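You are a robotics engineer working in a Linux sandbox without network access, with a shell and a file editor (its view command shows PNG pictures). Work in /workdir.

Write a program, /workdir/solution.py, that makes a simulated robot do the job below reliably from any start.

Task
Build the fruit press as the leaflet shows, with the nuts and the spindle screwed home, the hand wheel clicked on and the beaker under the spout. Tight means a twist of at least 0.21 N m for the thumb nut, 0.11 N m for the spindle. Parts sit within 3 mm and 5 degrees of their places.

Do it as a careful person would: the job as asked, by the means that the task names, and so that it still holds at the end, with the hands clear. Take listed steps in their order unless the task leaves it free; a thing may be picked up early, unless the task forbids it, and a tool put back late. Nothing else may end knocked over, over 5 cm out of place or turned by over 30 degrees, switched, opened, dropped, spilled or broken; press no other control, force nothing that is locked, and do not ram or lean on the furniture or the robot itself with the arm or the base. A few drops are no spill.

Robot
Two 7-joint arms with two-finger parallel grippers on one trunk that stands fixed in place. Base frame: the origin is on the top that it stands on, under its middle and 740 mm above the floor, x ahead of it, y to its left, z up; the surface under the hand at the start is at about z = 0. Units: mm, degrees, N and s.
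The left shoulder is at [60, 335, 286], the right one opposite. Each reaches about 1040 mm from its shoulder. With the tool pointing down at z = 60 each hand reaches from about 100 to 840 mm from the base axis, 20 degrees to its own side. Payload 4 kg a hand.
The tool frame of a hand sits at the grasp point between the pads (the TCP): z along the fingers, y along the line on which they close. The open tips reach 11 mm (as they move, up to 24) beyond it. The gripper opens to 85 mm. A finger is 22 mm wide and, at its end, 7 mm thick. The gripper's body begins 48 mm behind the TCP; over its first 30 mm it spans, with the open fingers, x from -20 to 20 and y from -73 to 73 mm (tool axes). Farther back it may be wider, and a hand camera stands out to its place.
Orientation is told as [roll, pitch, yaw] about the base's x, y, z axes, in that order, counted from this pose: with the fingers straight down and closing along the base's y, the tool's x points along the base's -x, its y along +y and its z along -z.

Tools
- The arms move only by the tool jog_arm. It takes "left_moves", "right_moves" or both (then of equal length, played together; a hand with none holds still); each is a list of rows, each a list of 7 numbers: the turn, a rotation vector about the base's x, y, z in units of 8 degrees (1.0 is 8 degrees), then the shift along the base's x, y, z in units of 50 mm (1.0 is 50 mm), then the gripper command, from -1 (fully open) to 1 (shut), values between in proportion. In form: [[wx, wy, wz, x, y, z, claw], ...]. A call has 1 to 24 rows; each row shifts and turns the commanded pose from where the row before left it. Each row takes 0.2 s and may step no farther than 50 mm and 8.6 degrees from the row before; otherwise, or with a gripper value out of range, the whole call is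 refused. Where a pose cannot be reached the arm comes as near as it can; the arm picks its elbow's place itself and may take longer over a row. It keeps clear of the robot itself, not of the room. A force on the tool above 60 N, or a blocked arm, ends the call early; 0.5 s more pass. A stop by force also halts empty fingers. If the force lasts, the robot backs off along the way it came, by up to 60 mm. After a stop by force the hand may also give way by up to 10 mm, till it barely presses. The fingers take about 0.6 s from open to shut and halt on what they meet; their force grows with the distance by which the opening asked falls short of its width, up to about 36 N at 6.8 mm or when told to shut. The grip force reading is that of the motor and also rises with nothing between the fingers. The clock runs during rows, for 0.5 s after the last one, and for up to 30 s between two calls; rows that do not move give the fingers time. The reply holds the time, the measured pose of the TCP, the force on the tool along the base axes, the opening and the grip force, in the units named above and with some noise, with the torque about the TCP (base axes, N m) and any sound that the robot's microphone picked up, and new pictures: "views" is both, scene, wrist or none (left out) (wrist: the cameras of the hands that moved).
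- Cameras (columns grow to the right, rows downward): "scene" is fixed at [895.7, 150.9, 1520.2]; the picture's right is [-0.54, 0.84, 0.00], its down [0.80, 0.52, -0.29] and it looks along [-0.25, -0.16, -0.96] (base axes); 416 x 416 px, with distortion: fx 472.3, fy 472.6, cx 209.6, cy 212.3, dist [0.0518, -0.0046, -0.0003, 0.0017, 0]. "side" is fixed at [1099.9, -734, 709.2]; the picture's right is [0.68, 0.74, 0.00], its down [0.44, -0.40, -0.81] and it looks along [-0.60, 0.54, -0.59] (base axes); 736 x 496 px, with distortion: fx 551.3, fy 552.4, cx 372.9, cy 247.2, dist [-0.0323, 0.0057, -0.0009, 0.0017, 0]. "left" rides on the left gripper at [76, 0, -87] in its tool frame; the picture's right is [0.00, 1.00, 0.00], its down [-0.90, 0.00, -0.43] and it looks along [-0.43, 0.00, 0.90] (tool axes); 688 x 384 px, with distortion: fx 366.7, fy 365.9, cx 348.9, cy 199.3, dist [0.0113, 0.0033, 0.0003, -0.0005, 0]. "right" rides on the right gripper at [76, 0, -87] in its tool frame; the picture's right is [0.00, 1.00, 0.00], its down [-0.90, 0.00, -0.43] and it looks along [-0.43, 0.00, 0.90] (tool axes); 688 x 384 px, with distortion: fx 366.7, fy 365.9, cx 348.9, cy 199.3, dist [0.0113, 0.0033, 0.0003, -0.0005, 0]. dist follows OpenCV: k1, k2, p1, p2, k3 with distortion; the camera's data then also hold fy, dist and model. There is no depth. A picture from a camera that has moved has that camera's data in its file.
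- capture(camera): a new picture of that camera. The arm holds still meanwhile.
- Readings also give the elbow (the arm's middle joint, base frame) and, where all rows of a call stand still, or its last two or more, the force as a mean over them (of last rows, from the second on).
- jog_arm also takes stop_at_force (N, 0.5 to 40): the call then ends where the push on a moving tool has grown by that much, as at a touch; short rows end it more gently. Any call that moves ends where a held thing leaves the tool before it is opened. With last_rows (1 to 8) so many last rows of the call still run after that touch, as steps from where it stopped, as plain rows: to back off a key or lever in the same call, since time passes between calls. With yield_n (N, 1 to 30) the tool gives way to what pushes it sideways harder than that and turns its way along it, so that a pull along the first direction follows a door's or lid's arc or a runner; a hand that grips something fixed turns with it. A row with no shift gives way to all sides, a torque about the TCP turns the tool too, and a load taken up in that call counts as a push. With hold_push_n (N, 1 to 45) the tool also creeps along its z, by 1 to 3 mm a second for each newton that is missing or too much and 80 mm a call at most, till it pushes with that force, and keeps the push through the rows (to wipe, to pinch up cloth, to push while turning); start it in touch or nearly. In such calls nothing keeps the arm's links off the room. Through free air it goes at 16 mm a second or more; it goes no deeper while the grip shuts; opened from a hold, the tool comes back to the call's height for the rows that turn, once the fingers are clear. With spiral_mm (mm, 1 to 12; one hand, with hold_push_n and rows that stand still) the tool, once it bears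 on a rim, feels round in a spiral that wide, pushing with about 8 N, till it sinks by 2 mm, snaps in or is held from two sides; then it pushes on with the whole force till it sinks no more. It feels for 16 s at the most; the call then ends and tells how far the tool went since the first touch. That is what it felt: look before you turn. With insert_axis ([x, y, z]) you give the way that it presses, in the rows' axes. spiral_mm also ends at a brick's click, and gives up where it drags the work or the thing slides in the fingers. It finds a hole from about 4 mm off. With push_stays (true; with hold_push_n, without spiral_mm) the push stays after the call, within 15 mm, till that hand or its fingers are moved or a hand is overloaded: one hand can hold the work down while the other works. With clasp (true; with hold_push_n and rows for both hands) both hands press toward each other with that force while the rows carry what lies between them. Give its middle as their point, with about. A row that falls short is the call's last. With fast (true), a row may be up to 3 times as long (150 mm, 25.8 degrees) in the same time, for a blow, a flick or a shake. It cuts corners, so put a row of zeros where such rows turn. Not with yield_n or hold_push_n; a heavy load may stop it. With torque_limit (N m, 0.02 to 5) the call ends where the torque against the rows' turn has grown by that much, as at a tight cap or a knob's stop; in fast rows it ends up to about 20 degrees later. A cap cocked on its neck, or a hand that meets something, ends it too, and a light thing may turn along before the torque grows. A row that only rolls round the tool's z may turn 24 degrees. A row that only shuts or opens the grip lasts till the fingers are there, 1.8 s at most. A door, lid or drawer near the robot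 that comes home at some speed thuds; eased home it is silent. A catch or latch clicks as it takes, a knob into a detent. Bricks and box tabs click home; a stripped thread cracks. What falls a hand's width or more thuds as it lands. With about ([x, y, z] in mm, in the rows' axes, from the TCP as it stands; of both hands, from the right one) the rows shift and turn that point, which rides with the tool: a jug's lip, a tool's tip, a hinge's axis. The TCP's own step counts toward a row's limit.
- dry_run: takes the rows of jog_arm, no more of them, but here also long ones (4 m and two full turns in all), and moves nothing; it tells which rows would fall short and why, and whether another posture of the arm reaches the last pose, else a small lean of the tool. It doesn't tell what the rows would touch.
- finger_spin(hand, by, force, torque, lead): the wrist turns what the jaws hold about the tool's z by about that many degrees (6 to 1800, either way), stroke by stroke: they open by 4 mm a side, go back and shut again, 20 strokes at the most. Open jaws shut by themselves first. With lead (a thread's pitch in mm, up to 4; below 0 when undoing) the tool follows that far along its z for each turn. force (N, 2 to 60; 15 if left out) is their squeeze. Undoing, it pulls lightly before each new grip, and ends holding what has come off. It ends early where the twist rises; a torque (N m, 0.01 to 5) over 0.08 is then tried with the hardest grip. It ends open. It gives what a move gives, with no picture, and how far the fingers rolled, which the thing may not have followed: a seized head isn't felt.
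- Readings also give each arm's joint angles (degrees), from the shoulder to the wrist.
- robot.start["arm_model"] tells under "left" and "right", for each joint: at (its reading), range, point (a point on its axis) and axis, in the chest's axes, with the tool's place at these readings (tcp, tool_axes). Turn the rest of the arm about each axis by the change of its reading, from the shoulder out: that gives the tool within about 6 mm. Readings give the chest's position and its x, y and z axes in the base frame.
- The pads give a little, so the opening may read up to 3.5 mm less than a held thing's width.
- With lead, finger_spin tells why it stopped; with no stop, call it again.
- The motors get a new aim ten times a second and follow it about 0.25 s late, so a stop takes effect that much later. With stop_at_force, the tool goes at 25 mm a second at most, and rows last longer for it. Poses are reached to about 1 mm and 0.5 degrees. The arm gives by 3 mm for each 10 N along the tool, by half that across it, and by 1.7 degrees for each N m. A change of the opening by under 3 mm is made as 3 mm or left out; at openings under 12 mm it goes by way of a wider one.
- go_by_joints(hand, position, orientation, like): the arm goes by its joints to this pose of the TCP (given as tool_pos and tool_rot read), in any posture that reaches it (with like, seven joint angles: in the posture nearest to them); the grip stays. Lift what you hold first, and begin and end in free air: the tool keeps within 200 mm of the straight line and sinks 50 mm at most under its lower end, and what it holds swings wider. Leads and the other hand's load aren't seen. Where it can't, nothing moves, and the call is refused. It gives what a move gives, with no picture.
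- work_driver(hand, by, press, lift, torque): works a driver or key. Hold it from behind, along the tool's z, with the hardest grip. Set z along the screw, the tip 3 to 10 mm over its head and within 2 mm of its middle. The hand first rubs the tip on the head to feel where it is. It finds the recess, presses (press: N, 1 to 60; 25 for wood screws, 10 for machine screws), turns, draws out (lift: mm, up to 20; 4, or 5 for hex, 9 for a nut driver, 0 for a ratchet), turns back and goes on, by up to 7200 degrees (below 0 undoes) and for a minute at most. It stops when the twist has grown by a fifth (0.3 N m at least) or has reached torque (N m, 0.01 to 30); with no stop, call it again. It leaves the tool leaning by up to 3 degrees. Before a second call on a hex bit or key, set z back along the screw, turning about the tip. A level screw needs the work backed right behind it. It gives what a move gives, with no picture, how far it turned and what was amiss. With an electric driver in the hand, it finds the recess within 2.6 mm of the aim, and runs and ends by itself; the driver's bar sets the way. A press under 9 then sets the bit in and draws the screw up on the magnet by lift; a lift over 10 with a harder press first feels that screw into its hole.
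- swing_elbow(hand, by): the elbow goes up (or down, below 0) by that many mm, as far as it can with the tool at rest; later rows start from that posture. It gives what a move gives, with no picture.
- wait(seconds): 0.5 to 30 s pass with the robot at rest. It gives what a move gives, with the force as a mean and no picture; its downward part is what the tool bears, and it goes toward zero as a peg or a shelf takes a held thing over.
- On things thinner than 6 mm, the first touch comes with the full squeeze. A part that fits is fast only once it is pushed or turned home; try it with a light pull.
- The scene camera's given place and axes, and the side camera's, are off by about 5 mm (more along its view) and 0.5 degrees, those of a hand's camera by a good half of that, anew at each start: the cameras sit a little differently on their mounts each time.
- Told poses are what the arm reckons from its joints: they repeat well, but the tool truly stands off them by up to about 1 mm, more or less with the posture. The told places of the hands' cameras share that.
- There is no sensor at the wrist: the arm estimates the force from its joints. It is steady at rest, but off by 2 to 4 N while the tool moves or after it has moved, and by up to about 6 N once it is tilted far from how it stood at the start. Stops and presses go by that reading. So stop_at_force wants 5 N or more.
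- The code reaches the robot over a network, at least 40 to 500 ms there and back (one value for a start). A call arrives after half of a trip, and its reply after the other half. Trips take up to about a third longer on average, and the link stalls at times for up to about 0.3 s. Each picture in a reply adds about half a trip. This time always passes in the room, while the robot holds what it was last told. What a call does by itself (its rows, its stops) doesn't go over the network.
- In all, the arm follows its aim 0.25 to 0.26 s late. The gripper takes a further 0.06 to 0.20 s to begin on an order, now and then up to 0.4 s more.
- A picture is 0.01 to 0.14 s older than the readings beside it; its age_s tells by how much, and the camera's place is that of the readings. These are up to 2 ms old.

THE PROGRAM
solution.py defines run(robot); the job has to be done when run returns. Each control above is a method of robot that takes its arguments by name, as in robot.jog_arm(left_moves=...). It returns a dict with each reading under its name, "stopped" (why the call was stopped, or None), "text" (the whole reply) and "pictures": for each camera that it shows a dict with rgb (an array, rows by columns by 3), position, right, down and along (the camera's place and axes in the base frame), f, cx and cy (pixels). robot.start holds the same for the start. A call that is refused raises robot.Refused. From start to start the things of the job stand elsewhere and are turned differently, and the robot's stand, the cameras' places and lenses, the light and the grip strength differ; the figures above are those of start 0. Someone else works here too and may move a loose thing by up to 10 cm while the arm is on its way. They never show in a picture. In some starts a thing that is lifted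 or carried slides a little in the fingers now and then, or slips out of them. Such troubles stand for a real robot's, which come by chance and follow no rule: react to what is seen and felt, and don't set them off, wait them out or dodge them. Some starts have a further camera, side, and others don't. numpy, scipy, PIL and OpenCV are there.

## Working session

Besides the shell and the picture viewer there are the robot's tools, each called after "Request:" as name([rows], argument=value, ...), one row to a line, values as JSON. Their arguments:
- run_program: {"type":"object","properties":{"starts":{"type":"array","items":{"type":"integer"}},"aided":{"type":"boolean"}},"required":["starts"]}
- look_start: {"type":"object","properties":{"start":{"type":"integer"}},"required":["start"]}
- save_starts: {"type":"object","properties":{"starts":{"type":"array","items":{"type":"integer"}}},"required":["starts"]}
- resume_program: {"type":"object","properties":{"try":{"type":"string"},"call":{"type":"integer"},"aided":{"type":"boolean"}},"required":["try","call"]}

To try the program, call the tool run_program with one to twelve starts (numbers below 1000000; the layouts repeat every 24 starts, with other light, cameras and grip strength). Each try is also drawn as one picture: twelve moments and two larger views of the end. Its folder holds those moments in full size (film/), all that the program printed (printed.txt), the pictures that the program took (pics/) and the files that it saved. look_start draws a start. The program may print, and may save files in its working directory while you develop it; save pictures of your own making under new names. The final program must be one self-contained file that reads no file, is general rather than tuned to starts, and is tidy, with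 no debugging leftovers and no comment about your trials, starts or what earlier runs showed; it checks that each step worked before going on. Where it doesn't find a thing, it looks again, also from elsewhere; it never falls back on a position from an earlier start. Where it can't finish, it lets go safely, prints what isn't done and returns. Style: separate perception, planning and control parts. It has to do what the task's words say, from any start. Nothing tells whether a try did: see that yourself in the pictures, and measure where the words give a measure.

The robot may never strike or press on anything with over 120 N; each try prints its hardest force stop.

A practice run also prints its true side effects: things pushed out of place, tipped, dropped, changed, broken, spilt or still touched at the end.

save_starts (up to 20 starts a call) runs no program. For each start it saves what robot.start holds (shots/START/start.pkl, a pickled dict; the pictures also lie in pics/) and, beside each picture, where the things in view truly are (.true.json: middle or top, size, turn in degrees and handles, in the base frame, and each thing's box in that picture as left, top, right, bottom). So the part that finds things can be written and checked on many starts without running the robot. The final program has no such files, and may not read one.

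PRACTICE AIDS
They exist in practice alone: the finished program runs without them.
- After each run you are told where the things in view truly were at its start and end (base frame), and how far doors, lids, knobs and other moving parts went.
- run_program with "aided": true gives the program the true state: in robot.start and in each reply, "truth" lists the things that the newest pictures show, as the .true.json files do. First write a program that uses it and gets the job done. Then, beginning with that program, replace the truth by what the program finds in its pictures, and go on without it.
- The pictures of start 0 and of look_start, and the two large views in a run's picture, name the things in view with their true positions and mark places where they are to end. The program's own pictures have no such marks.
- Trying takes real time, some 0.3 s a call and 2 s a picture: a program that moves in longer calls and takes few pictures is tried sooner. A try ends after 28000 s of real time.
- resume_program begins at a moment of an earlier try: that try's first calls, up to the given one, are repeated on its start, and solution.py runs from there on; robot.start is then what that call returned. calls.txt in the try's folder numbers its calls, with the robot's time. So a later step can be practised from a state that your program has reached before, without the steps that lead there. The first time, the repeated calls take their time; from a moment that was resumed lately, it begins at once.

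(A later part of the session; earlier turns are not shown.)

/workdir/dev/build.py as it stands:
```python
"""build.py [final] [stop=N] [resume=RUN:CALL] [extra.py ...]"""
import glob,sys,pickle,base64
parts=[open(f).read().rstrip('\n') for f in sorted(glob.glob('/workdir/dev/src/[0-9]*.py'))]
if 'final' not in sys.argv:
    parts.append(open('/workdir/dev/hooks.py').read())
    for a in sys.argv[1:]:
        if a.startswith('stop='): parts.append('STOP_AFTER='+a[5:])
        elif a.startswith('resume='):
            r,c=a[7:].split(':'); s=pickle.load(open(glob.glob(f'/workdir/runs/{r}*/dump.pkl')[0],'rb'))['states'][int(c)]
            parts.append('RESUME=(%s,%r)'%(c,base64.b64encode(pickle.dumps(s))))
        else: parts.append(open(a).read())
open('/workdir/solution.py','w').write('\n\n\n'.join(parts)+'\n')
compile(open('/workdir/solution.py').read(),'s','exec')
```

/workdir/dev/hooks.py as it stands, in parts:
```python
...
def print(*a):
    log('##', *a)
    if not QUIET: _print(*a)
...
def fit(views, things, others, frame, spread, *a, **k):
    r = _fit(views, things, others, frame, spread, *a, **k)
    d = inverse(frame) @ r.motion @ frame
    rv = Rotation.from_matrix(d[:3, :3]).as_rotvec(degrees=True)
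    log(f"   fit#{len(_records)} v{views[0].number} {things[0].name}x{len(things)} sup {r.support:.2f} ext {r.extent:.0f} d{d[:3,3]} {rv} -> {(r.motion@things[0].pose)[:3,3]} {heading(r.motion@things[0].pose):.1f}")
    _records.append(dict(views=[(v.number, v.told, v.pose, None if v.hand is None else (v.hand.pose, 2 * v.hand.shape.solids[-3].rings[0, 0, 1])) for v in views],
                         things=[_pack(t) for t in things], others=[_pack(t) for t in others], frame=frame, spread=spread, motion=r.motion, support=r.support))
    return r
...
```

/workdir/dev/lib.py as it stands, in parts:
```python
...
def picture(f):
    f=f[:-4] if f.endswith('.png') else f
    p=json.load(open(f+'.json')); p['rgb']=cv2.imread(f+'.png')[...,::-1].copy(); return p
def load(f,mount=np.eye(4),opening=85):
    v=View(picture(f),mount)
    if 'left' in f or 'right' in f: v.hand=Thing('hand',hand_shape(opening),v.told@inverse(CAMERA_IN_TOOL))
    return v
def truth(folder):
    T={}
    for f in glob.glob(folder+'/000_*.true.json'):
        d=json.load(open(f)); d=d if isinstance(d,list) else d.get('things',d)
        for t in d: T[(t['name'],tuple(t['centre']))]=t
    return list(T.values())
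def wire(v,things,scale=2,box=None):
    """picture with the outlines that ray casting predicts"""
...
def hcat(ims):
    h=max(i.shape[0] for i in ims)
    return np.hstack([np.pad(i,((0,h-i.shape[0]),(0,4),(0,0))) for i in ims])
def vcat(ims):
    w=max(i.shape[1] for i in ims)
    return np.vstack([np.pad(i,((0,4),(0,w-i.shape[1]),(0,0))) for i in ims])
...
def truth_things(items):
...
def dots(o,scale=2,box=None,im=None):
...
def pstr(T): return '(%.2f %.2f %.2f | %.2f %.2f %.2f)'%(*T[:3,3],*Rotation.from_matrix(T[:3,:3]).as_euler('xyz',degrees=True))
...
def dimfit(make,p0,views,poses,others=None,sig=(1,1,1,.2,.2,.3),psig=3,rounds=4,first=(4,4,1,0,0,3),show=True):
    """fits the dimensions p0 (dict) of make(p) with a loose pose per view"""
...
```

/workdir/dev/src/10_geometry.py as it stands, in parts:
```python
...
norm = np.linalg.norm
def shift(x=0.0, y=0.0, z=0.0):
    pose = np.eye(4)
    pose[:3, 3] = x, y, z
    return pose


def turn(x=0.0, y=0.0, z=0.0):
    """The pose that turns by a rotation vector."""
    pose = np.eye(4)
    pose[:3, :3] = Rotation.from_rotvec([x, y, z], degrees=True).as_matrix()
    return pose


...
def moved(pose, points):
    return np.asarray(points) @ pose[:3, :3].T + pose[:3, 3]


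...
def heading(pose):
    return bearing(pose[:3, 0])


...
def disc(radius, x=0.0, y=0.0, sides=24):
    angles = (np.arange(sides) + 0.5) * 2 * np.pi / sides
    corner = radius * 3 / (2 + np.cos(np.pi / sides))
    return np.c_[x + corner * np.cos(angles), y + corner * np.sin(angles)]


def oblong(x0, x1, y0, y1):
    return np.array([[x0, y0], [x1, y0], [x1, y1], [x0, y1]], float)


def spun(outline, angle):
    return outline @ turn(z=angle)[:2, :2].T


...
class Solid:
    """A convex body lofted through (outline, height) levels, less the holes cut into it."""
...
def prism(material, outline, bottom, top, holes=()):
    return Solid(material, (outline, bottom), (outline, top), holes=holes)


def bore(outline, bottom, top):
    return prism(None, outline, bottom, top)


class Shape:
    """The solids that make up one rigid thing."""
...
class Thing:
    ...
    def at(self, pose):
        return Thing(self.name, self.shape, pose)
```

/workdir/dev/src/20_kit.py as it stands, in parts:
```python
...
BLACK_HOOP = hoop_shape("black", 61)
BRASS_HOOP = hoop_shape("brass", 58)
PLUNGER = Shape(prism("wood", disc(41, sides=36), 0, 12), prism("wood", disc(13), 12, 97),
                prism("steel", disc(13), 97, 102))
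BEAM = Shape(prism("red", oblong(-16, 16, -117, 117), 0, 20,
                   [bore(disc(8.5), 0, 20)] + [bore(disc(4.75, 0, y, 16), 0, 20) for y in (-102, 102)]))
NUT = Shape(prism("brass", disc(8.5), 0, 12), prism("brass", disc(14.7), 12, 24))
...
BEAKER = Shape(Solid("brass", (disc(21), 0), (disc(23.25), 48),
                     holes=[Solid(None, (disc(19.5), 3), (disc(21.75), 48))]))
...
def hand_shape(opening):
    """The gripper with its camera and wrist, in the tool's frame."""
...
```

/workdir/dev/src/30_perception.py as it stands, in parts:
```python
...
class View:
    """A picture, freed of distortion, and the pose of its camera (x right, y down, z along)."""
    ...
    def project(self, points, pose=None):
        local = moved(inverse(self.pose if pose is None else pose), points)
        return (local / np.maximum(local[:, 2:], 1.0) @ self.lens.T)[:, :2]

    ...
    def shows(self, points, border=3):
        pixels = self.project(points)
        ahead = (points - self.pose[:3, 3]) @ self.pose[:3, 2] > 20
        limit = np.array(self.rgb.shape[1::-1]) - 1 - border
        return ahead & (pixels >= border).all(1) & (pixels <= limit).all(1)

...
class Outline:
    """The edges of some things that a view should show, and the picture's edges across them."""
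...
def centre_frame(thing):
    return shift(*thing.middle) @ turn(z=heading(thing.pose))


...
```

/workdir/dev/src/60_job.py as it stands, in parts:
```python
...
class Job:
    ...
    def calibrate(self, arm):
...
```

Request:
run_program(starts=[3], aided=true)

```text
start 3: the program crashed; ended at 0 s after 1 calls; force stops 0; side effects: none; picture: runs/008_start3/film.png
truly, at the start (base frame, mm): fruit press base middle [586.0, 242.0, 123.0], turned 91.0 degrees; stave middle [726.0, -104.0, 57.0], turned -95.0 degrees; stave middle [730.0, -52.0, 57.0], turned -95.0 degrees; stave middle [735.0, 0.0, 57.0], turned -95.0 degrees; stave middle [739.0, 52.0, 57.0], turned -95.0 degrees; stave middle [670.0, -99.0, 57.0], turned -95.0 degrees; stave middle [674.0, -47.0, 57.0], turned -95.0 degrees; stave middle [679.0, 5.0, 57.0], turned -95.0 degrees; stave middle [683.0, 57.0, 57.0], turned -95.0 degrees; black hoop middle [495.0, 447.0, 8.0], turned 89.0 degrees; brass hoop middle [481.0, 41.0, 8.0], turned 90.0 degrees; plunger middle [429.0, -110.0, 51.0], turned 103.0 degrees; cross beam middle [749.0, 542.0, 10.0], turned 87.0 degrees; juice beaker middle [737.0, 355.0, 24.0], turned 88.0 degrees; thumb nut middle [674.0, 433.0, 12.0], turned 106.0 degrees; thumb nut middle [630.0, 485.0, 12.0], turned 93.0 degrees
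truly, at the end (base frame, mm): fruit press base middle [586.0, 242.0, 123.0], turned 91.0 degrees; stave middle [726.0, -104.0, 57.0], turned -95.0 degrees; stave middle [730.0, -52.0, 57.0], turned -95.0 degrees; stave middle [735.0, 0.0, 57.0], turned -95.0 degrees; stave middle [739.0, 52.0, 57.0], turned -95.0 degrees; stave middle [670.0, -99.0, 57.0], turned -95.0 degrees; stave middle [674.0, -47.0, 57.0], turned -95.0 degrees; stave middle [679.0, 5.0, 57.0], turned -95.0 degrees; stave middle [683.0, 57.0, 57.0], turned -95.0 degrees; black hoop middle [495.0, 447.0, 8.0], turned 89.0 degrees; brass hoop middle [481.0, 41.0, 8.0], turned 90.0 degrees; plunger middle [429.0, -110.0, 51.0], turned 103.0 degrees; cross beam middle [749.0, 542.0, 10.0], turned 87.0 degrees; juice beaker middle [737.0, 355.0, 24.0], turned 88.0 degrees; thumb nut middle [674.0, 433.0, 12.0], turned 106.0 degrees; thumb nut middle [630.0, 485.0, 12.0], turned 93.0 degrees
Traceback (most recent call last):
  File "solution.py", line 957, in call
    reply = getattr(self.robot, control)(**arguments)
Refused: row 1 steps farther than a row can; nothing moved

The above exception was the direct cause of the following exception:

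Traceback (most recent call last):
  File "solution.py", line 1401, in run
    go(line(shift(*A[:2, 3], 340) @ shift(*-A[:3, 3]) @ A, 16), 'far')
    ~~^^^^^^^^^^^^^^^^^^^^^^^^^^^^^^^^^^^^^^^^^^^^^^^^^^^^^^^^^^^^^^^^
  File "solution.py", line 1395, in go
    _call(L, 'jog_arm', left_moves=np.round(rows, 6).tolist(), **o); cmd[0] = chain[-1]; show(tag)
    ~~~~~^^^^^^^^^^^^^^^^^^^^^^^^^^^^^^^^^^^^^^^^^^^^^^^^^^^^^^^^^^
  File "solution.py", line 959, in call
    raise Trouble(f"{control} was refused: {refusal}") from refusal
<run_path>.Trouble: jog_arm was refused: row 1 steps farther than a row can; nothing moved
```

```bash
cat /workdir/runs/008*/log.txt | cut -c1-700 | sed 's/, /,/g'
```

```text
(no output)
```

```bash
cd /workdir/dev; sed -i 's/@ A, 16), .far.)/@ A, 24), "far")/' ex5.py; python3 build.py ex5.py
```

```text
(no output)
```

Request:
run_program(starts=[3], aided=true)

```text
start 3: the program ran to its end; ended at 98 s after 63 calls; force stops 0; side effects: none; picture: runs/009_start3/film.png
truly, at the start (base frame, mm): fruit press base middle [586.0, 242.0, 123.0], turned 91.0 degrees; stave middle [726.0, -104.0, 57.0], turned -95.0 degrees; stave middle [730.0, -52.0, 57.0], turned -95.0 degrees; stave middle [735.0, 0.0, 57.0], turned -95.0 degrees; stave middle [739.0, 52.0, 57.0], turned -95.0 degrees; stave middle [670.0, -99.0, 57.0], turned -95.0 degrees; stave middle [674.0, -47.0, 57.0], turned -95.0 degrees; stave middle [679.0, 5.0, 57.0], turned -95.0 degrees; stave middle [683.0, 57.0, 57.0], turned -95.0 degrees; black hoop middle [495.0, 447.0, 8.0], turned 89.0 degrees; brass hoop middle [481.0, 41.0, 8.0], turned 90.0 degrees; plunger middle [429.0, -110.0, 51.0], turned 103.0 degrees; cross beam middle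 [749.0, 542.0, 10.0], turned 87.0 degrees; juice beaker middle [737.0, 355.0, 24.0], turned 88.0 degrees; thumb nut middle [674.0, 433.0, 12.0], turned 106.0 degrees; thumb nut middle [630.0, 485.0, 12.0], turned 93.0 degrees
truly, at the end (base frame, mm): fruit press base middle [586.0, 242.0, 123.0], turned 91.0 degrees; stave middle [726.0, -104.0, 57.0], turned -95.0 degrees; stave middle [730.0, -52.0, 57.0], turned -95.0 degrees; stave middle [735.0, 0.0, 57.0], turned -95.0 degrees; stave middle [739.0, 52.0, 57.0], turned -95.0 degrees; stave middle [670.0, -99.0, 57.0], turned -95.0 degrees; stave middle [674.0, -47.0, 57.0], turned -95.0 degrees; stave middle [679.0, 5.0, 57.0], turned -95.0 degrees; stave middle [683.0, 57.0, 57.0], turned -95.0 degrees; black hoop middle [495.0, 447.0, 8.0], turned 89.0 degrees; brass hoop middle [481.0, 41.0, 8.0], turned 90.0 degrees; plunger middle [429.0, -110.0, 51.0], turned 103.0 degrees; cross beam middle [749.0, 542.0, 10.0], turned 87.0 degrees; juice beaker middle [737.0, 355.0, 24.0], turned 88.0 degrees; thumb nut middle [674.0, 433.0, 12.0], turned 106.0 degrees; thumb nut middle [630.0, 485.0, 12.0], turned 93.0 degrees
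```

```bash
cat /workdir/runs/009*/log.txt | cut -c1-700 | sed 's/, /,/g'
```

```text
far        d  -0.1  -0.6   0.9 r  -0.0   0.2   0.0 j [28.6,51.2,-14.4,24.7,22.7,88.3,-33.5] F [0.3,-2.0,1.0]
far        d   0.1  -1.1   0.6 r  -0.1   0.1   0.2 j [25.9,50.8,-14.8,51.8,25.1,63.2,-42.4] F [-0.3,-3.2,-0.5]
zero       d  -0.1  -1.3   0.8 r  -0.1   0.1   0.2 j [25.9,50.8,-14.8,51.8,25.1,63.2,-42.4] F [-0.4,-3.2,-0.7]
zero       d  -0.1  -1.3   0.8 r  -0.1   0.1   0.2 j [25.9,50.8,-14.8,51.8,25.1,63.2,-42.4] F [-0.4,-3.2,-0.8]
wait       d   0.0  -1.3   0.8 r  -0.1   0.1   0.2 j [25.9,50.8,-14.8,51.8,25.1,63.2,-42.4] F [-0.4,-3.3,-0.8]
x.25       d  -0.4  -1.3   0.8 r  -0.1   0.1   0.2 j [25.9,50.8,-14.8,51.8,25.1,63.2,-42.4] F [-0.4,-3.1,-0.7]
x.25       d   0.0  -0.3   0.8 r  -0.1   0.1   0.2 j [25.8,50.8,-14.9,51.8,25.1,63.2,-42.3] F [-0.4,-3.4,-0.6]
x.25       d  -0.2  -0.3   0.9 r  -0.1   0.1   0.2 j [25.8,50.8,-14.9,51.8,25.1,63.2,-42.3] F [-0.3,-3.4,-0.6]
x.25       d   0.3  -0.6   1.5 r  -0.1  -0.0   0.2 j [25.8,50.9,-14.9,51.6,25.1,63.3,-42.2] F [0.0,-3.5,-0.8]
x.25       d   0.0  -0.6   0.8 r  -0.1   0.1   0.2 j [25.8,51.0,-14.8,51.5,25.1,63.3,-42.2] F [-0.5,-3.0,-1.0]
x.25       d  -0.1  -0.6   1.0 r  -0.1   0.1   0.2 j [25.8,50.9,-14.8,51.5,25.1,63.3,-42.2] F [-0.4,-3.0,-1.1]
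x.25       d  -0.5  -0.6   0.9 r  -0.1   0.1   0.2 j [25.8,50.9,-14.8,51.5,25.1,63.3,-42.2] F [-0.4,-3.0,-1.1]
x.25       d  -0.6  -0.6   0.9 r  -0.1   0.1   0.2 j [25.8,50.9,-14.8,51.5,25.1,63.3,-42.2] F [-0.5,-3.0,-1.1]
y.25+3z    d  -0.6  -0.8   0.9 r  -0.1   0.1   0.2 j [25.8,50.9,-14.8,51.5,25.1,63.3,-42.2] F [-0.4,-2.8,-1.2]
y.25+3z    d  -0.6  -1.1   0.9 r  -0.1   0.1   0.2 j [25.8,50.9,-14.8,51.5,25.1,63.3,-42.2] F [-0.5,-2.9,-1.1]
y.25+3z    d  -0.2  -0.7   1.0 r  -0.1   0.1   0.2 j [25.7,50.9,-14.9,51.5,25.1,63.3,-42.1] F [-0.5,-2.9,-0.6]
y.25+3z    d  -0.2  -0.9   1.0 r  -0.1   0.1   0.2 j [25.7,50.9,-14.9,51.5,25.1,63.3,-42.1] F [-0.6,-2.9,-0.6]
y.25+3z    d  -0.2  -1.1   1.0 r  -0.1   0.1   0.2 j [25.7,50.9,-14.9,51.5,25.1,63.3,-42.1] F [-0.5,-2.8,-0.6]
y.25+3z    d  -0.2  -1.4   1.0 r  -0.1   0.1   0.2 j [25.7,50.9,-14.9,51.5,25.1,63.3,-42.1] F [-0.4,-2.7,-0.6]
z-10/5     d   0.0  -1.2   1.1 r  -0.1   0.1   0.2 j [25.7,51.3,-14.6,52.6,25.2,61.9,-42.5] F [0.1,-0.9,1.6]
z-10/5     d  -0.2  -1.3   1.3 r  -0.1   0.1   0.2 j [25.8,51.7,-14.4,53.7,25.4,60.5,-43.0] F [0.9,-0.9,0.0]
z-10/5     d  -0.3  -1.0   0.1 r  -0.1   0.1   0.2 j [25.7,52.1,-14.1,54.7,25.5,59.0,-43.5] F [0.7,-2.2,1.1]
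z10/5+3    d  -0.7  -0.5   0.8 r  -0.1   0.1   0.2 j [25.7,51.6,-14.2,53.9,25.2,60.3,-43.0] F [0.3,-1.1,-1.7]
z10/5+3    d  -0.2  -0.6   0.6 r  -0.1   0.1   0.2 j [25.8,51.2,-14.3,52.8,25.0,61.7,-42.4] F [0.5,-1.7,-2.2]
z10/5+3    d  -0.5  -1.0   1.3 r  -0.1   0.1   0.2 j [25.9,50.8,-14.4,51.7,24.7,63.2,-41.9] F [0.5,-2.4,-1.7]
z-6/8 F    d  -0.5  -1.2   0.6 r  -0.1   0.1   0.2 j [25.9,51.1,-14.3,52.4,24.8,62.3,-42.2] F [1.1,-1.8,0.7]
z-6/8 F    d  -0.3  -1.2  -0.2 r  -0.1   0.1   0.2 j [25.9,51.3,-14.1,53.0,24.9,61.4,-42.5] F [0.6,-1.0,1.6]
z-6/8 F    d  -0.2  -0.5  -0.5 r  -0.1   0.1   0.2 j [25.8,51.6,-14.0,53.8,25.0,60.5,-42.7] F [-1.1,-2.0,1.0]
updown     d  -0.4  -1.3  -0.3 r  -0.1   0.1   0.2 j [25.9,51.6,-13.9,53.6,24.9,60.5,-42.8] F [-1.5,-1.6,0.4]
updown     d  -0.1  -1.3  -0.3 r  -0.1   0.1   0.2 j [26.0,51.6,-13.9,53.5,24.9,60.6,-42.7] F [0.9,-2.0,1.5]
updown     d  -0.1  -0.6  -0.1 r  -0.1   0.1   0.2 j [25.9,51.5,-13.8,53.8,24.8,60.4,-42.7] F [0.6,-0.4,1.7]
far        d  -1.1  -1.5   0.0 r  -0.2  -0.1   0.0 j [-33.5,13.0,-14.6,86.4,5.0,86.7,18.7] F [1.5,-2.2,-1.0]
far        d  -0.8  -2.8   0.2 r  -0.2   0.1  -0.1 j [-31.9,27.8,-13.8,110.7,11.0,48.5,11.7] F [2.7,-0.6,3.1]
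zero       d  -0.4  -1.6   0.1 r  -0.1   0.0   0.0 j [-32.0,27.8,-13.8,110.7,11.0,48.5,11.7] F [3.1,-0.8,2.3]
zero       d  -0.4  -1.6   0.2 r  -0.1   0.0   0.0 j [-32.0,27.8,-13.8,110.7,11.0,48.5,11.7] F [3.1,-1.0,2.2]
wait       d  -0.4  -1.6   0.2 r  -0.1   0.0   0.0 j [-32.0,27.8,-13.8,110.7,11.0,48.5,11.7] F [3.1,-0.8,2.2]
x.25       d  -0.6  -1.6   0.2 r  -0.1   0.0   0.0 j [-32.0,27.8,-13.8,110.7,11.0,48.5,11.7] F [3.1,-0.7,2.2]
x.25       d  -0.9  -1.6   0.2 r  -0.1   0.0   0.0 j [-32.0,27.8,-13.8,110.7,11.0,48.5,11.7] F [3.1,-0.8,2.3]
x.25       d  -1.1  -1.6   0.2 r  -0.1   0.0   0.0 j [-32.0,27.8,-13.8,110.7,11.0,48.5,11.7] F [3.1,-0.7,2.2]
x.25       d  -1.4  -1.6   0.2 r  -0.1   0.0   0.0 j [-32.0,27.8,-13.8,110.7,11.0,48.5,11.7] F [3.1,-0.7,2.3]
x.25       d  -0.6  -2.4   0.3 r  -0.1   0.0   0.0 j [-31.9,27.8,-13.8,110.6,11.0,48.5,11.6] F [2.8,-0.8,0.9]
x.25       d  -0.9  -2.4   0.2 r  -0.1   0.0   0.0 j [-31.9,27.8,-13.8,110.6,11.0,48.5,11.6] F [2.9,-0.8,1.0]
x.25       d  -1.1  -2.4   0.2 r  -0.1   0.0   0.0 j [-31.9,27.8,-13.8,110.6,11.0,48.5,11.6] F [2.9,-0.7,1.0]
x.25       d  -1.4  -2.4   0.2 r  -0.1   0.0   0.0 j [-31.9,27.8,-13.8,110.6,11.0,48.5,11.6] F [2.8,-0.7,1.1]
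y.25+3z    d  -1.0  -1.6   0.1 r  -0.1   0.0   0.0 j [-32.0,27.9,-13.7,110.4,11.0,48.6,11.7] F [2.7,-0.6,1.6]
y.25+3z    d  -1.0  -1.8   0.2 r  -0.1   0.0   0.0 j [-32.0,27.9,-13.7,110.4,11.0,48.6,11.7] F [2.7,-0.6,1.5]
y.25+3z    d  -1.0  -2.1   0.2 r  -0.1   0.0   0.0 j [-32.0,27.9,-13.7,110.4,11.0,48.6,11.7] F [2.7,-0.5,1.5]
y.25+3z    d  -1.0  -2.3   0.2 r  -0.1   0.0   0.0 j [-32.0,27.9,-13.7,110.4,11.0,48.6,11.7] F [2.7,-0.5,1.4]
y.25+3z    d  -1.0  -2.6   0.2 r  -0.1   0.0   0.0 j [-32.0,27.9,-13.7,110.4,11.0,48.6,11.7] F [2.7,-0.5,1.4]
y.25+3z    d  -1.0  -2.8   0.2 r  -0.1   0.0   0.0 j [-32.0,27.9,-13.7,110.4,11.0,48.6,11.7] F [2.7,-0.6,1.4]
z-10/5     d  -1.3  -2.5  -0.1 r  -0.1   0.0   0.0 j [-31.7,29.0,-13.4,111.1,11.5,46.9,11.4] F [2.0,-1.8,0.6]
z-10/5     d  -1.0  -1.7  -0.2 r  -0.1   0.0   0.0 j [-31.5,30.2,-13.0,111.6,11.9,45.2,11.0] F [3.0,-2.2,1.4]
z-10/5     d  -1.4  -2.2  -0.2 r  -0.1   0.0  -0.1 j [-32.0,31.4,-13.9,112.2,13.2,43.6,9.7] F [3.4,-1.7,3.4]
z10/5+3    d  -1.0  -2.6  -0.5 r  -0.1   0.0   0.0 j [-32.3,30.3,-14.2,111.7,12.7,45.2,10.1] F [3.9,-1.7,-1.6]
z10/5+3    d  -0.9  -2.4  -0.1 r  -0.1   0.0   0.0 j [-32.5,29.2,-14.5,111.0,12.2,47.0,10.7] F [2.4,0.3,-2.1]
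z10/5+3    d  -1.1  -2.0   0.3 r  -0.1   0.0   0.0 j [-32.8,28.1,-14.8,110.4,11.7,48.7,11.2] F [1.3,-0.4,0.2]
z-6/8 F    d  -1.5  -2.0  -0.2 r  -0.1   0.0   0.0 j [-32.6,28.7,-14.6,110.8,12.0,47.7,10.9] F [0.7,-0.7,2.0]
z-6/8 F    d  -1.1  -2.2  -0.4 r  -0.1   0.0   0.0 j [-32.4,29.4,-14.3,111.2,12.2,46.6,10.7] F [2.1,-1.2,2.6]
z-6/8 F    d  -0.9  -2.3  -1.2 r  -0.1   0.0   0.0 j [-32.2,30.2,-14.0,111.6,12.5,45.4,10.4] F [2.1,-1.7,3.3]
updown     d  -1.1  -2.4  -1.0 r  -0.1   0.0   0.0 j [-32.2,30.1,-14.0,111.6,12.5,45.5,10.4] F [0.4,-2.6,2.2]
updown     d  -1.1  -2.4  -1.1 r  -0.1   0.0   0.0 j [-32.2,30.1,-14.0,111.6,12.5,45.5,10.4] F [1.2,-3.3,1.0]
updown     d  -1.2  -2.5  -0.9 r  -0.1   0.0   0.0 j [-32.1,30.1,-14.0,111.6,12.4,45.5,10.4] F [1.6,-1.5,1.7]
dict_keys(['stopped','text','left hand would fall short','truth','pictures']) left hand would fall short: row 2 (row 2: joint 4 at its end (1 is at the shoulder); short by 362.0 mm and 0.0 degrees; no clear posture reaches the last pose from here)
```

```bash
cd /workdir/dev; cat >> lib.py <<'EOF'
class Run:
    def __init__(s,name):
        s.dir=glob.glob(f'/workdir/runs/{name}*')[0]; d=pickle.load(open(s.dir+'/dump.pkl','rb')); s.records=d['records']; s.states=d['states']
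        s.files=sorted(glob.glob(s.dir+'/pics/*[te].json')); s.files=[f for f in s.files if 'true' not in f]
        s.pos=np.array([json.load(open(f))['position'] for f in s.files]); s.mount=None
        s.views={v[0]:v for r in s.records for v in r['views']}
    def file(s,n): return s.files[norm(s.pos-s.views[n][1][:3,3],axis=1).argmin()][:-5]
    def view(s,n):
        _,told,pose,hand=s.views[n]; v=View(picture(s.file(n))); v.pose=pose if s.mount is None else told@s.mount; v.number=n
        if hand: v.hand=Thing('hand',hand_shape(round(hand[1])),hand[0])
        return v
    def rec(s,i):
        r=s.records[i]; un=lambda L:[Thing(n,globals()[sh],p) for n,sh,p in L]
        return [s.view(v[0]) for v in r['views']],un(r['things']),un(r['others']),r['frame'],r['spread'],r['motion']
    def find(s,name): return [i for i,r in enumerate(s.records) if r['things'][0][0]==name and r['views'][0][3] is not None and r['views'][0][0]>13]
def crop(v,thing,scale=3,pad=14,overlay=None):
    px=v.project(moved(thing.pose,thing.shape.corners)); h,w=v.rgb.shape[:2]
    x0,y0=np.clip(px.min(0)-pad,0,[w-8,h-8]).astype(int); x1,y1=np.clip(px.max(0)+pad,8,[w,h]).astype(int)
    return wire(v,overlay,scale,(x0,y0,x1,y1)) if overlay else cv2.resize(v.rgb[y0:y1,x0:x1,::-1],None,fx=scale,fy=scale,interpolation=cv2.INTER_CUBIC).clip(0,255).astype(np.uint8)
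EOF
cat > t9.py <<'EOF'
from lib import *
R=Run('007_start3'); rows=[]
for name,sc in (('black hoop',2),('brass hoop',2)):
    ims=[]
    for i in R.find(name)[:2]:
        V,T,O,fr,sp,mo=R.rec(i); ims.append(crop(V[0],T[0].at(mo@T[0].pose),sc))
    rows.append(hcat(ims))
cv2.imwrite('/workdir/tmp/a.png',vcat(rows))
rows=[]
for names in (('nut',),('spindle','wheel'),('beaker',)):
    ims=[]
    for name in names:
      for i in R.find(name)[:(5 if name=='nut' else 3)]:
        V,T,O,fr,sp,mo=R.rec(i); ims.append(crop(V[0],T[0].at(mo@T[0].pose),2 if name!='nut' else 2))
    rows.append(hcat(ims))
cv2.imwrite('/workdir/tmp/b.png',vcat(rows))
EOF
python3 t9.py
```

```text
(no output)
```

View /workdir/tmp/a.png

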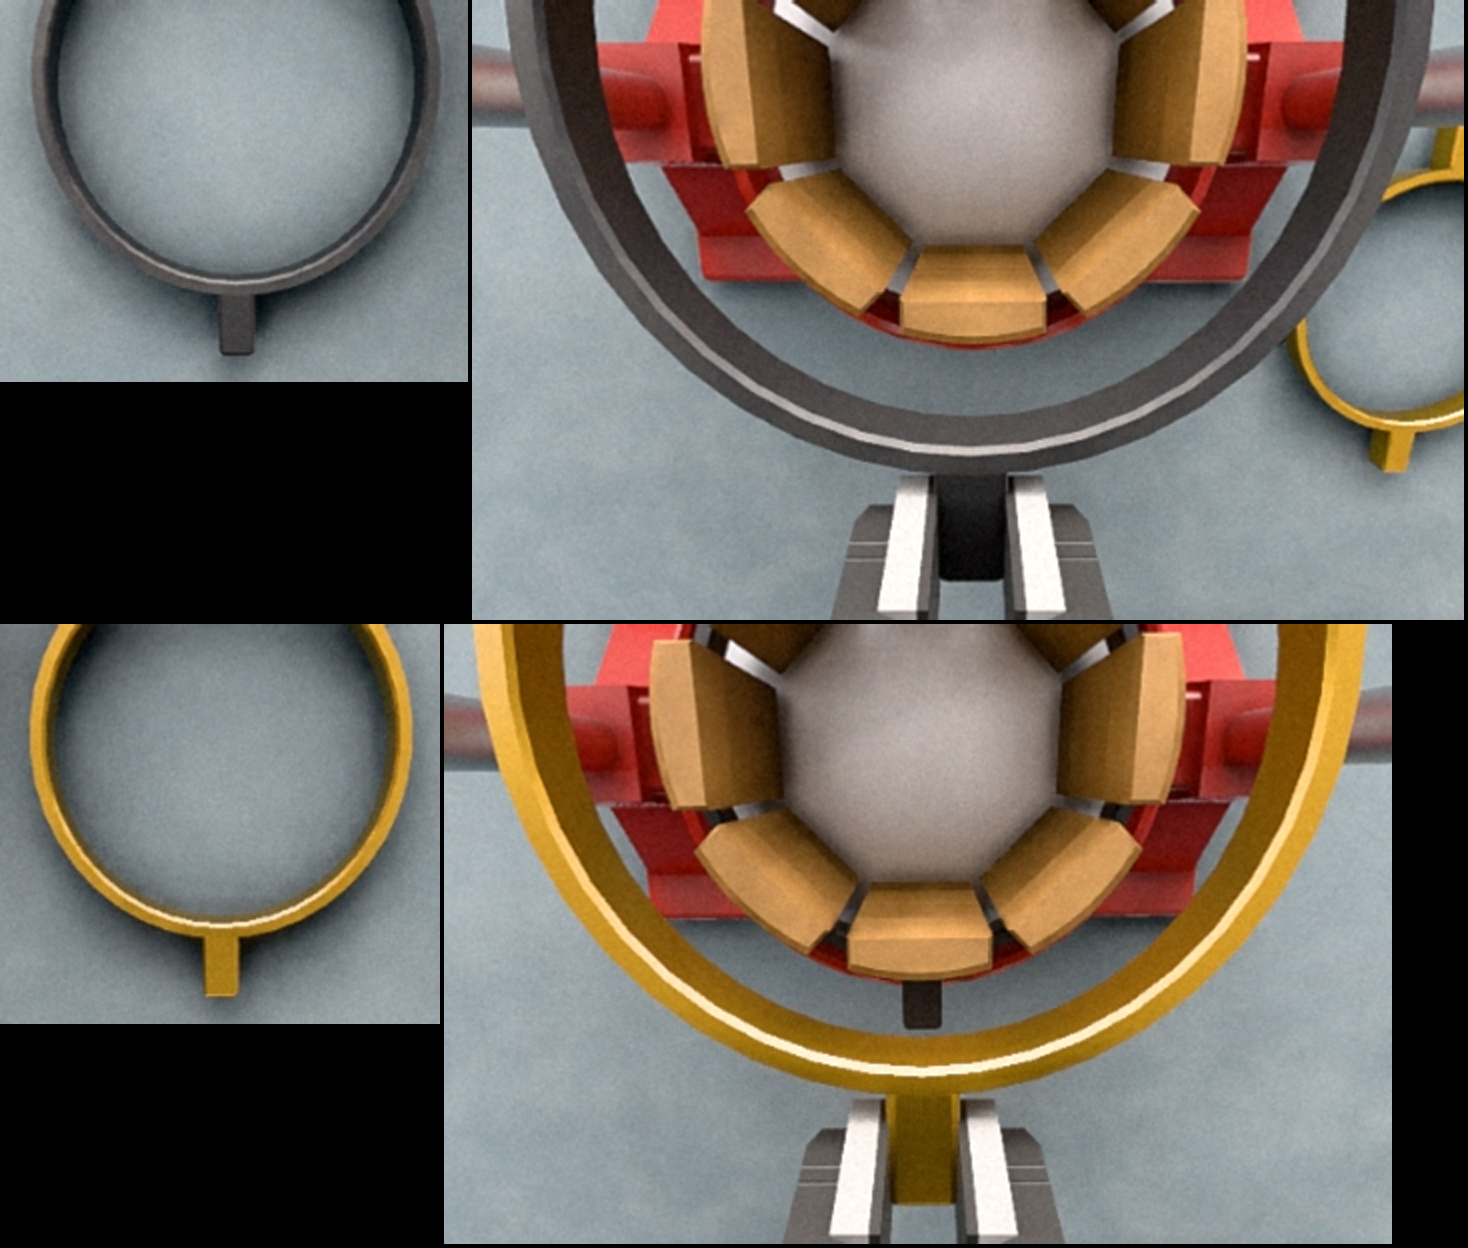

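View /workdir/tmp/b.png

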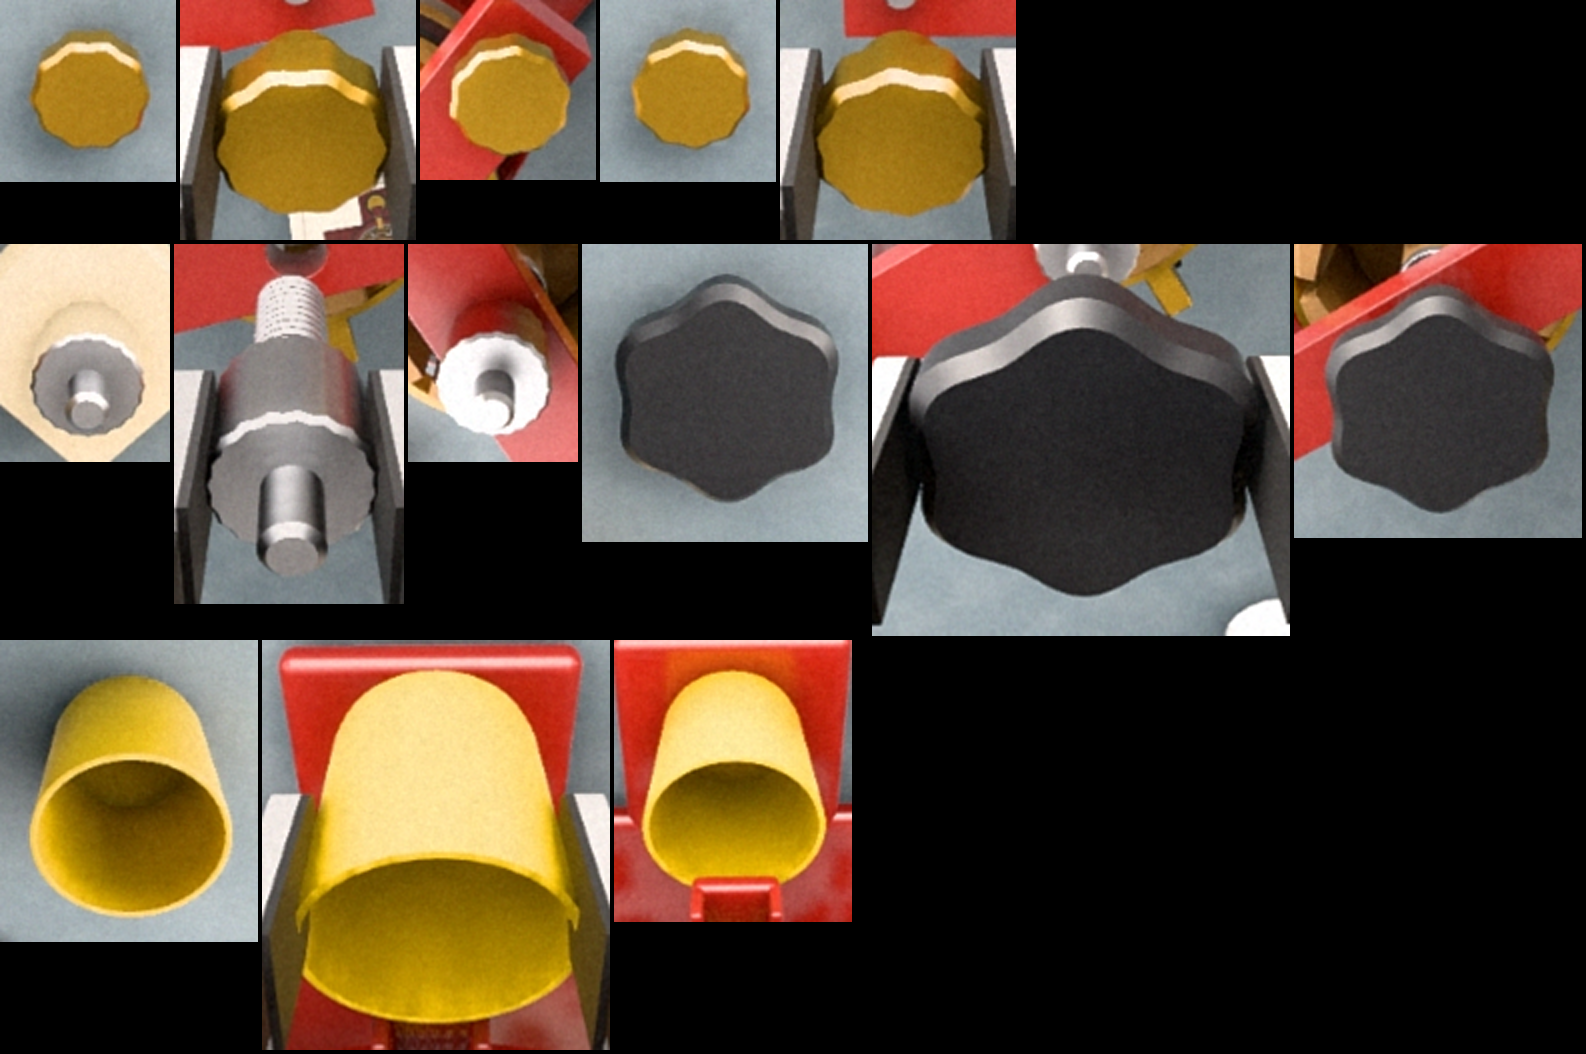

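```bash
cd /workdir/dev; cat > t10.py <<'EOF'
from lib import *
for name,cal in (('007_start3',range(44,49)),('007_start21',None)):
    R=Run(name); ids=[i for i in R.find('base') if len(R.records[i]['things'])==1 and R.records[i]['spread'][0]==6]
    V=[R.rec(i)[0][0] for i in ids]; _,T,O,*_=R.rec(ids[0]); b=T[0]; b.pose[2,3]=0
    m,p=calibrate(V,b,O); print(name,pstr(m),pstr(p)); R.mount=m
    b.pose=p
    for i in R.find('base')[10:]:
        V,T,O,fr,sp,mo=R.rec(i)
        f=fit(V,[b],O+T[1:],centre_frame(b),(1.5,1.5,1.5,0,0,.7)); print('  ',V[0].number,'%.2f %4.0f'%(f.support,f.extent),pstr(f.motion@b.pose))
EOF
python3 t10.py
```

```text
007_start3 (0.10 0.81 -1.98 | 0.17 -0.02 0.07) (556.69 241.44 -0.00 | 0.00 0.00 1.12)
   40 0.86  349 (556.72 241.69 -0.31 | 0.00 0.00 0.94)
   68 0.86  539 (556.89 241.28 -0.13 | 0.00 0.00 1.22)
   90 0.80  596 (556.24 241.38 0.17 | 0.00 0.00 1.17)
   118 0.83  490 (556.90 240.94 -0.07 | 0.00 0.00 1.11)
   145 0.82  657 (556.46 241.58 0.01 | 0.00 0.00 1.16)
   170 0.81  555 (556.67 241.62 0.26 | 0.00 0.00 1.18)
   197 0.81  527 (556.57 241.52 -0.26 | 0.00 0.00 1.15)
   249 0.85  467 (556.57 241.48 -0.09 | 0.00 0.00 1.15)
   272 0.71  300 (556.18 241.29 0.76 | 0.00 0.00 1.11)
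   297 0.72  245 (556.24 241.31 0.75 | 0.00 0.00 1.15)
   318 0.77  418 (556.53 241.58 -0.51 | 0.00 0.00 1.18)
   345 0.79   52 (556.58 241.00 -0.22 | 0.00 0.00 1.32)
   368 0.84  254 (556.48 241.52 0.51 | 0.00 0.00 1.25)
   394 0.79  346 (556.09 241.21 0.50 | 0.00 0.00 1.34)
   422 0.77  251 (556.89 241.47 0.17 | 0.00 0.00 1.19)
   453 0.77  245 (556.62 241.17 0.13 | 0.00 0.00 1.25)
   478 0.85  180 (555.75 241.51 0.04 | 0.00 0.00 1.09)
007_start21 (-0.34 3.33 3.00 | 0.04 -0.21 -0.07) (503.93 252.00 -0.00 | 0.00 0.00 9.69)
   40 0.85  400 (504.30 252.34 0.21 | 0.00 0.00 9.52)
   69 0.85  526 (503.74 252.16 -0.03 | 0.00 0.00 9.83)
   91 0.81  594 (503.66 252.32 0.33 | 0.00 0.00 9.69)
   119 0.83  487 (503.97 251.77 0.16 | 0.00 0.00 9.77)
   146 0.82  637 (503.84 252.23 -0.05 | 0.00 0.00 9.71)
   172 0.82  405 (503.82 251.96 0.24 | 0.00 0.00 9.70)
   197 0.84  501 (503.61 252.03 -0.25 | 0.00 0.00 9.68)
   225 0.83  447 (503.70 252.14 -0.53 | 0.00 0.00 9.68)
```

```bash
cd /workdir/dev; cat >> lib.py <<'EOF'
def recal(R):
    ids=[i for i in R.find('base') if len(R.records[i]['things'])==1 and R.records[i]['spread'][0]==6]
    V=[R.rec(i)[0][0] for i in ids]; _,T,O,*_=R.rec(ids[0]); b=T[0]; b.pose[2,3]=0
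    R.mount,b.pose=calibrate(V,b,O); R.base=b; return R
def table_views(Rs,name,shape,period=0,maxn=14,first=(5,5,0,0,0,6),until=None):
    """all views that show a thing still on the table"""
    out=[]
    for R in Rs:
        seen=set(); tr=[t for t in truth_things(truth(R.dir+'/pics')) if t.name==name]
        for i,r in enumerate(R.records):
            n=r['views'][0][0]
            if n in seen or n<14 or r['views'][0][3] is None: continue
            seen.add(n); V,T,O,fr,sp,mo=R.rec(i); v=V[0]
            for t in T+O:
                if t.name==name and abs(t.pose[2,3])<4:
                    P=t.pose.copy(); P[2,3]=0; P=shift(*P[:3,3])@turn(z=heading(P))
                    if tr: P=min(tr,key=lambda q:norm(q.pose[:3,3]-P[:3,3])).pose
                    th=Thing(name,shape,P)
                    if v.shows(moved(P,shape.corners)).mean()>.6:
                        oth=[o for o in T+O if o is not t]
                        f=fit([v],[th],oth,centre_frame(th),first if period else first[:3]+(0,0,0))
                        if f.support>.4: out.append((norm(v.pose[:3,3]-P[:3,3]),f.extent,v,f.motion@P,oth))
    out.sort(key=lambda o:-o[1]); return [o[2:] for o in out[:maxn]]
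def show(views,shape,fn,n=5,scale=3,name='x'):
    ims=[]
    for v,P,O in views[:n]:
        t=Thing(name,shape,P); o=Outline(v,[t],O,4); ims.append(dots(o,scale,'auto'))
    cv2.imwrite('/workdir/tmp/'+fn,hcat(ims))
EOF
cat > t11.py <<'EOF'
from lib import *
Rs=[recal(Run(n)) for n in ('007_start3','007_start21')]
def held(name,k=1):
    out=[]
    for R in Rs:
        for i in R.find(name):
            if R.records[i]['spread'][1]==0.3:
                V,T,O,fr,sp,mo=R.rec(i); out.append((V[0],shift(z=1.6)@mo@T[0].pose,O))
    return out
def go(name,make,p0,period,shape,**k):
    tv=table_views(Rs,name,shape,period); print(name,len(tv),[round(norm(v.pose[:3,3]-P[:3,3])) for v,P,O in tv])
    V,P,O=zip(*tv); sh,P=dimfit(make,p0,V,P,O,sig=(1,1,.3,.05,.05,1 if period else .01),first=None,show=False,**k)
    return list(zip(V,P,O)),sh
def hoop(mat):
    def make(p):
        ring=prism(mat,disc(p.R,sides=48),0,p.h,[Solid(None,(disc(p.r,sides=48),0),(disc(p.r,sides=48),p.h))])
        lug=oblong(p.R-1,p.L,-p.w,p.w)
        return Shape(ring,prism(mat,lug,p.l0,p.l1),prism(mat,spun(lug,180),p.l0,p.l1))
    return make
which=sys.argv[1:]
if 'hoop' in which:
  for n,m,R,sh in (('black hoop','black',62,BLACK_HOOP),('brass hoop','brass',59,BRASS_HOOP)):
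    tv,s=go(n,hoop(m),dict(R=R,r=R-4.5,h=16,L=R+20,w=6,l0=0.5,l1=15.5),180,sh); show(tv,s,m+'.png',3,2)
if 'nut' in which:
    mk=lambda p: Shape(prism('brass',disc(p.r0),0,p.h0),Solid('brass',(disc(p.R),p.h0),(disc(p.R),p.h1),(disc(p.Rt),24)))
    tv,s=go('nut',mk,dict(r0=8.5,h0=12,R=14.7,h1=22.5,Rt=13.2),0,NUT); show(tv,s,'nut.png',8,4)
if 'wheel' in which:
    def mk(p):
        lob=[Solid('black',(spun(disc(p.lr,p.R-p.lr,0,16),60*k),p.h0),(spun(disc(p.lr,p.R-p.lr,0,16),60*k),p.h1)) for k in range(6)]
        return Shape(prism('black',disc(p.hub),0,p.h0),prism('black',disc(p.core),p.h0,p.h1),*lob)
    tv,s=go('wheel',mk,dict(hub=13,h0=15,h1=29,core=28,R=32,lr=10),60,mk(type('P',(),dict(hub=13,h0=15,h1=29,core=28,R=32,lr=10)))); show(tv,s,'wheel.png',6,3)
if 'beaker' in which:
    mk=lambda p: Shape(Solid('brass',(disc(p.r0),0),(disc(p.r1),p.h),holes=[Solid(None,(disc(p.r0-1.5),3),(disc(p.ri),p.h))]))
    tv,s=go('beaker',mk,dict(r0=21,r1=23.25,h=48,ri=21.75),0,BEAKER); show(tv,s,'beaker.png',6,3)
if 'plunger' in which:
    mk=lambda p: Shape(prism('wood',disc(p.R,sides=36),0,p.h0),prism('wood',disc(p.r),p.h0,p.h1),prism('steel',disc(p.rc),p.h1,p.h))
    tv,s=go('plunger',mk,dict(R=41,h0=12,r=13,h1=97,rc=13,h=102),0,PLUNGER); show(tv,s,'plunger.png',5,2)
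if 'beam' in which:
    mk=lambda p: Shape(prism('red',oblong(-p.w,p.w,-p.L,p.L),p.h0,p.h,[bore(disc(p.r),p.h0,p.h)]+[bore(disc(p.r2,0,y,16),p.h0,p.h) for y in (-p.y,p.y)]))
    tv,s=go('beam',mk,dict(w=16,L=117,h0=.3,h=20,r=8.5,r2=4.75,y=102),180,BEAM); show(tv,s,'beam.png',3,2)
EOF
python3 t11.py hoop nut wheel & python3 t11.py beaker plunger beam; wait; cd /workdir/tmp; python3 -c "
import sys; sys.path.insert(0,'/workdir/dev')
from lib import *
cv2.imwrite('a.png',vcat([cv2.imread(f+'.png')[:,:1600] for f in ('black','nut','wheel','beaker','plunger')]))"
```

```text
beaker 14 [210, 211, 428, 383, 398, 426, 469, 445, 428, 385, 441, 465, 454, 464]
support 0.74 r0=20.49(0.07) r1=23.72(0.04) h=47.02(0.16) ri=21.85(0.04)
plunger 14 [299, 271, 414, 405, 690, 694, 553, 444, 612, 622, 629, 546, 576, 609]
support 0.82 R=41.71(0.06) h0=11.18(0.15) r=13.03(0.05) h1=99.35(0.32) rc=13.75(0.10) h=99.58(0.23)
beam 6 [513, 488, 552, 671, 686, 582]
support 0.96 w=15.82(0.06) L=116.62(0.22) h0=0.30(3.00) h=19.53(0.51) r=8.15(0.21) r2=4.19(0.21) y=101.78(0.33)
black hoop 14 [445, 254, 251, 449, 438, 477, 485, 506, 525, 539, 507, 434, 623, 488]
support 0.75 R=61.37(0.05) r=56.66(0.04) h=14.47(0.12) L=81.82(0.13) w=5.63(0.10) l0=0.12(0.32) l1=14.19(0.23)
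brass hoop 14 [305, 344, 254, 420, 392, 333, 392, 435, 393, 467, 330, 436, 429, 427]
support 0.85 R=58.05(0.04) r=54.19(0.03) h=16.12(0.11) L=78.63(0.09) w=5.46(0.05) l0=0.79(0.23) l1=15.02(0.15)
nut 14 [202, 408, 452, 452, 433, 224, 427, 441, 405, 469, 388, 447, 438, 394]
support 0.81 r0=8.51(0.13) h0=13.62(0.24) R=14.52(0.07) h1=21.91(0.28) Rt=13.19(0.06)
wheel 13 [531, 689, 691, 503, 535, 541, 570, 595, 557, 653, 668, 611, 596]
support 0.55 hub=10.87(0.94) h0=13.82(0.36) h1=28.44(0.33) core=27.24(0.17) R=29.91(0.17) lr=11.79(0.75)
```

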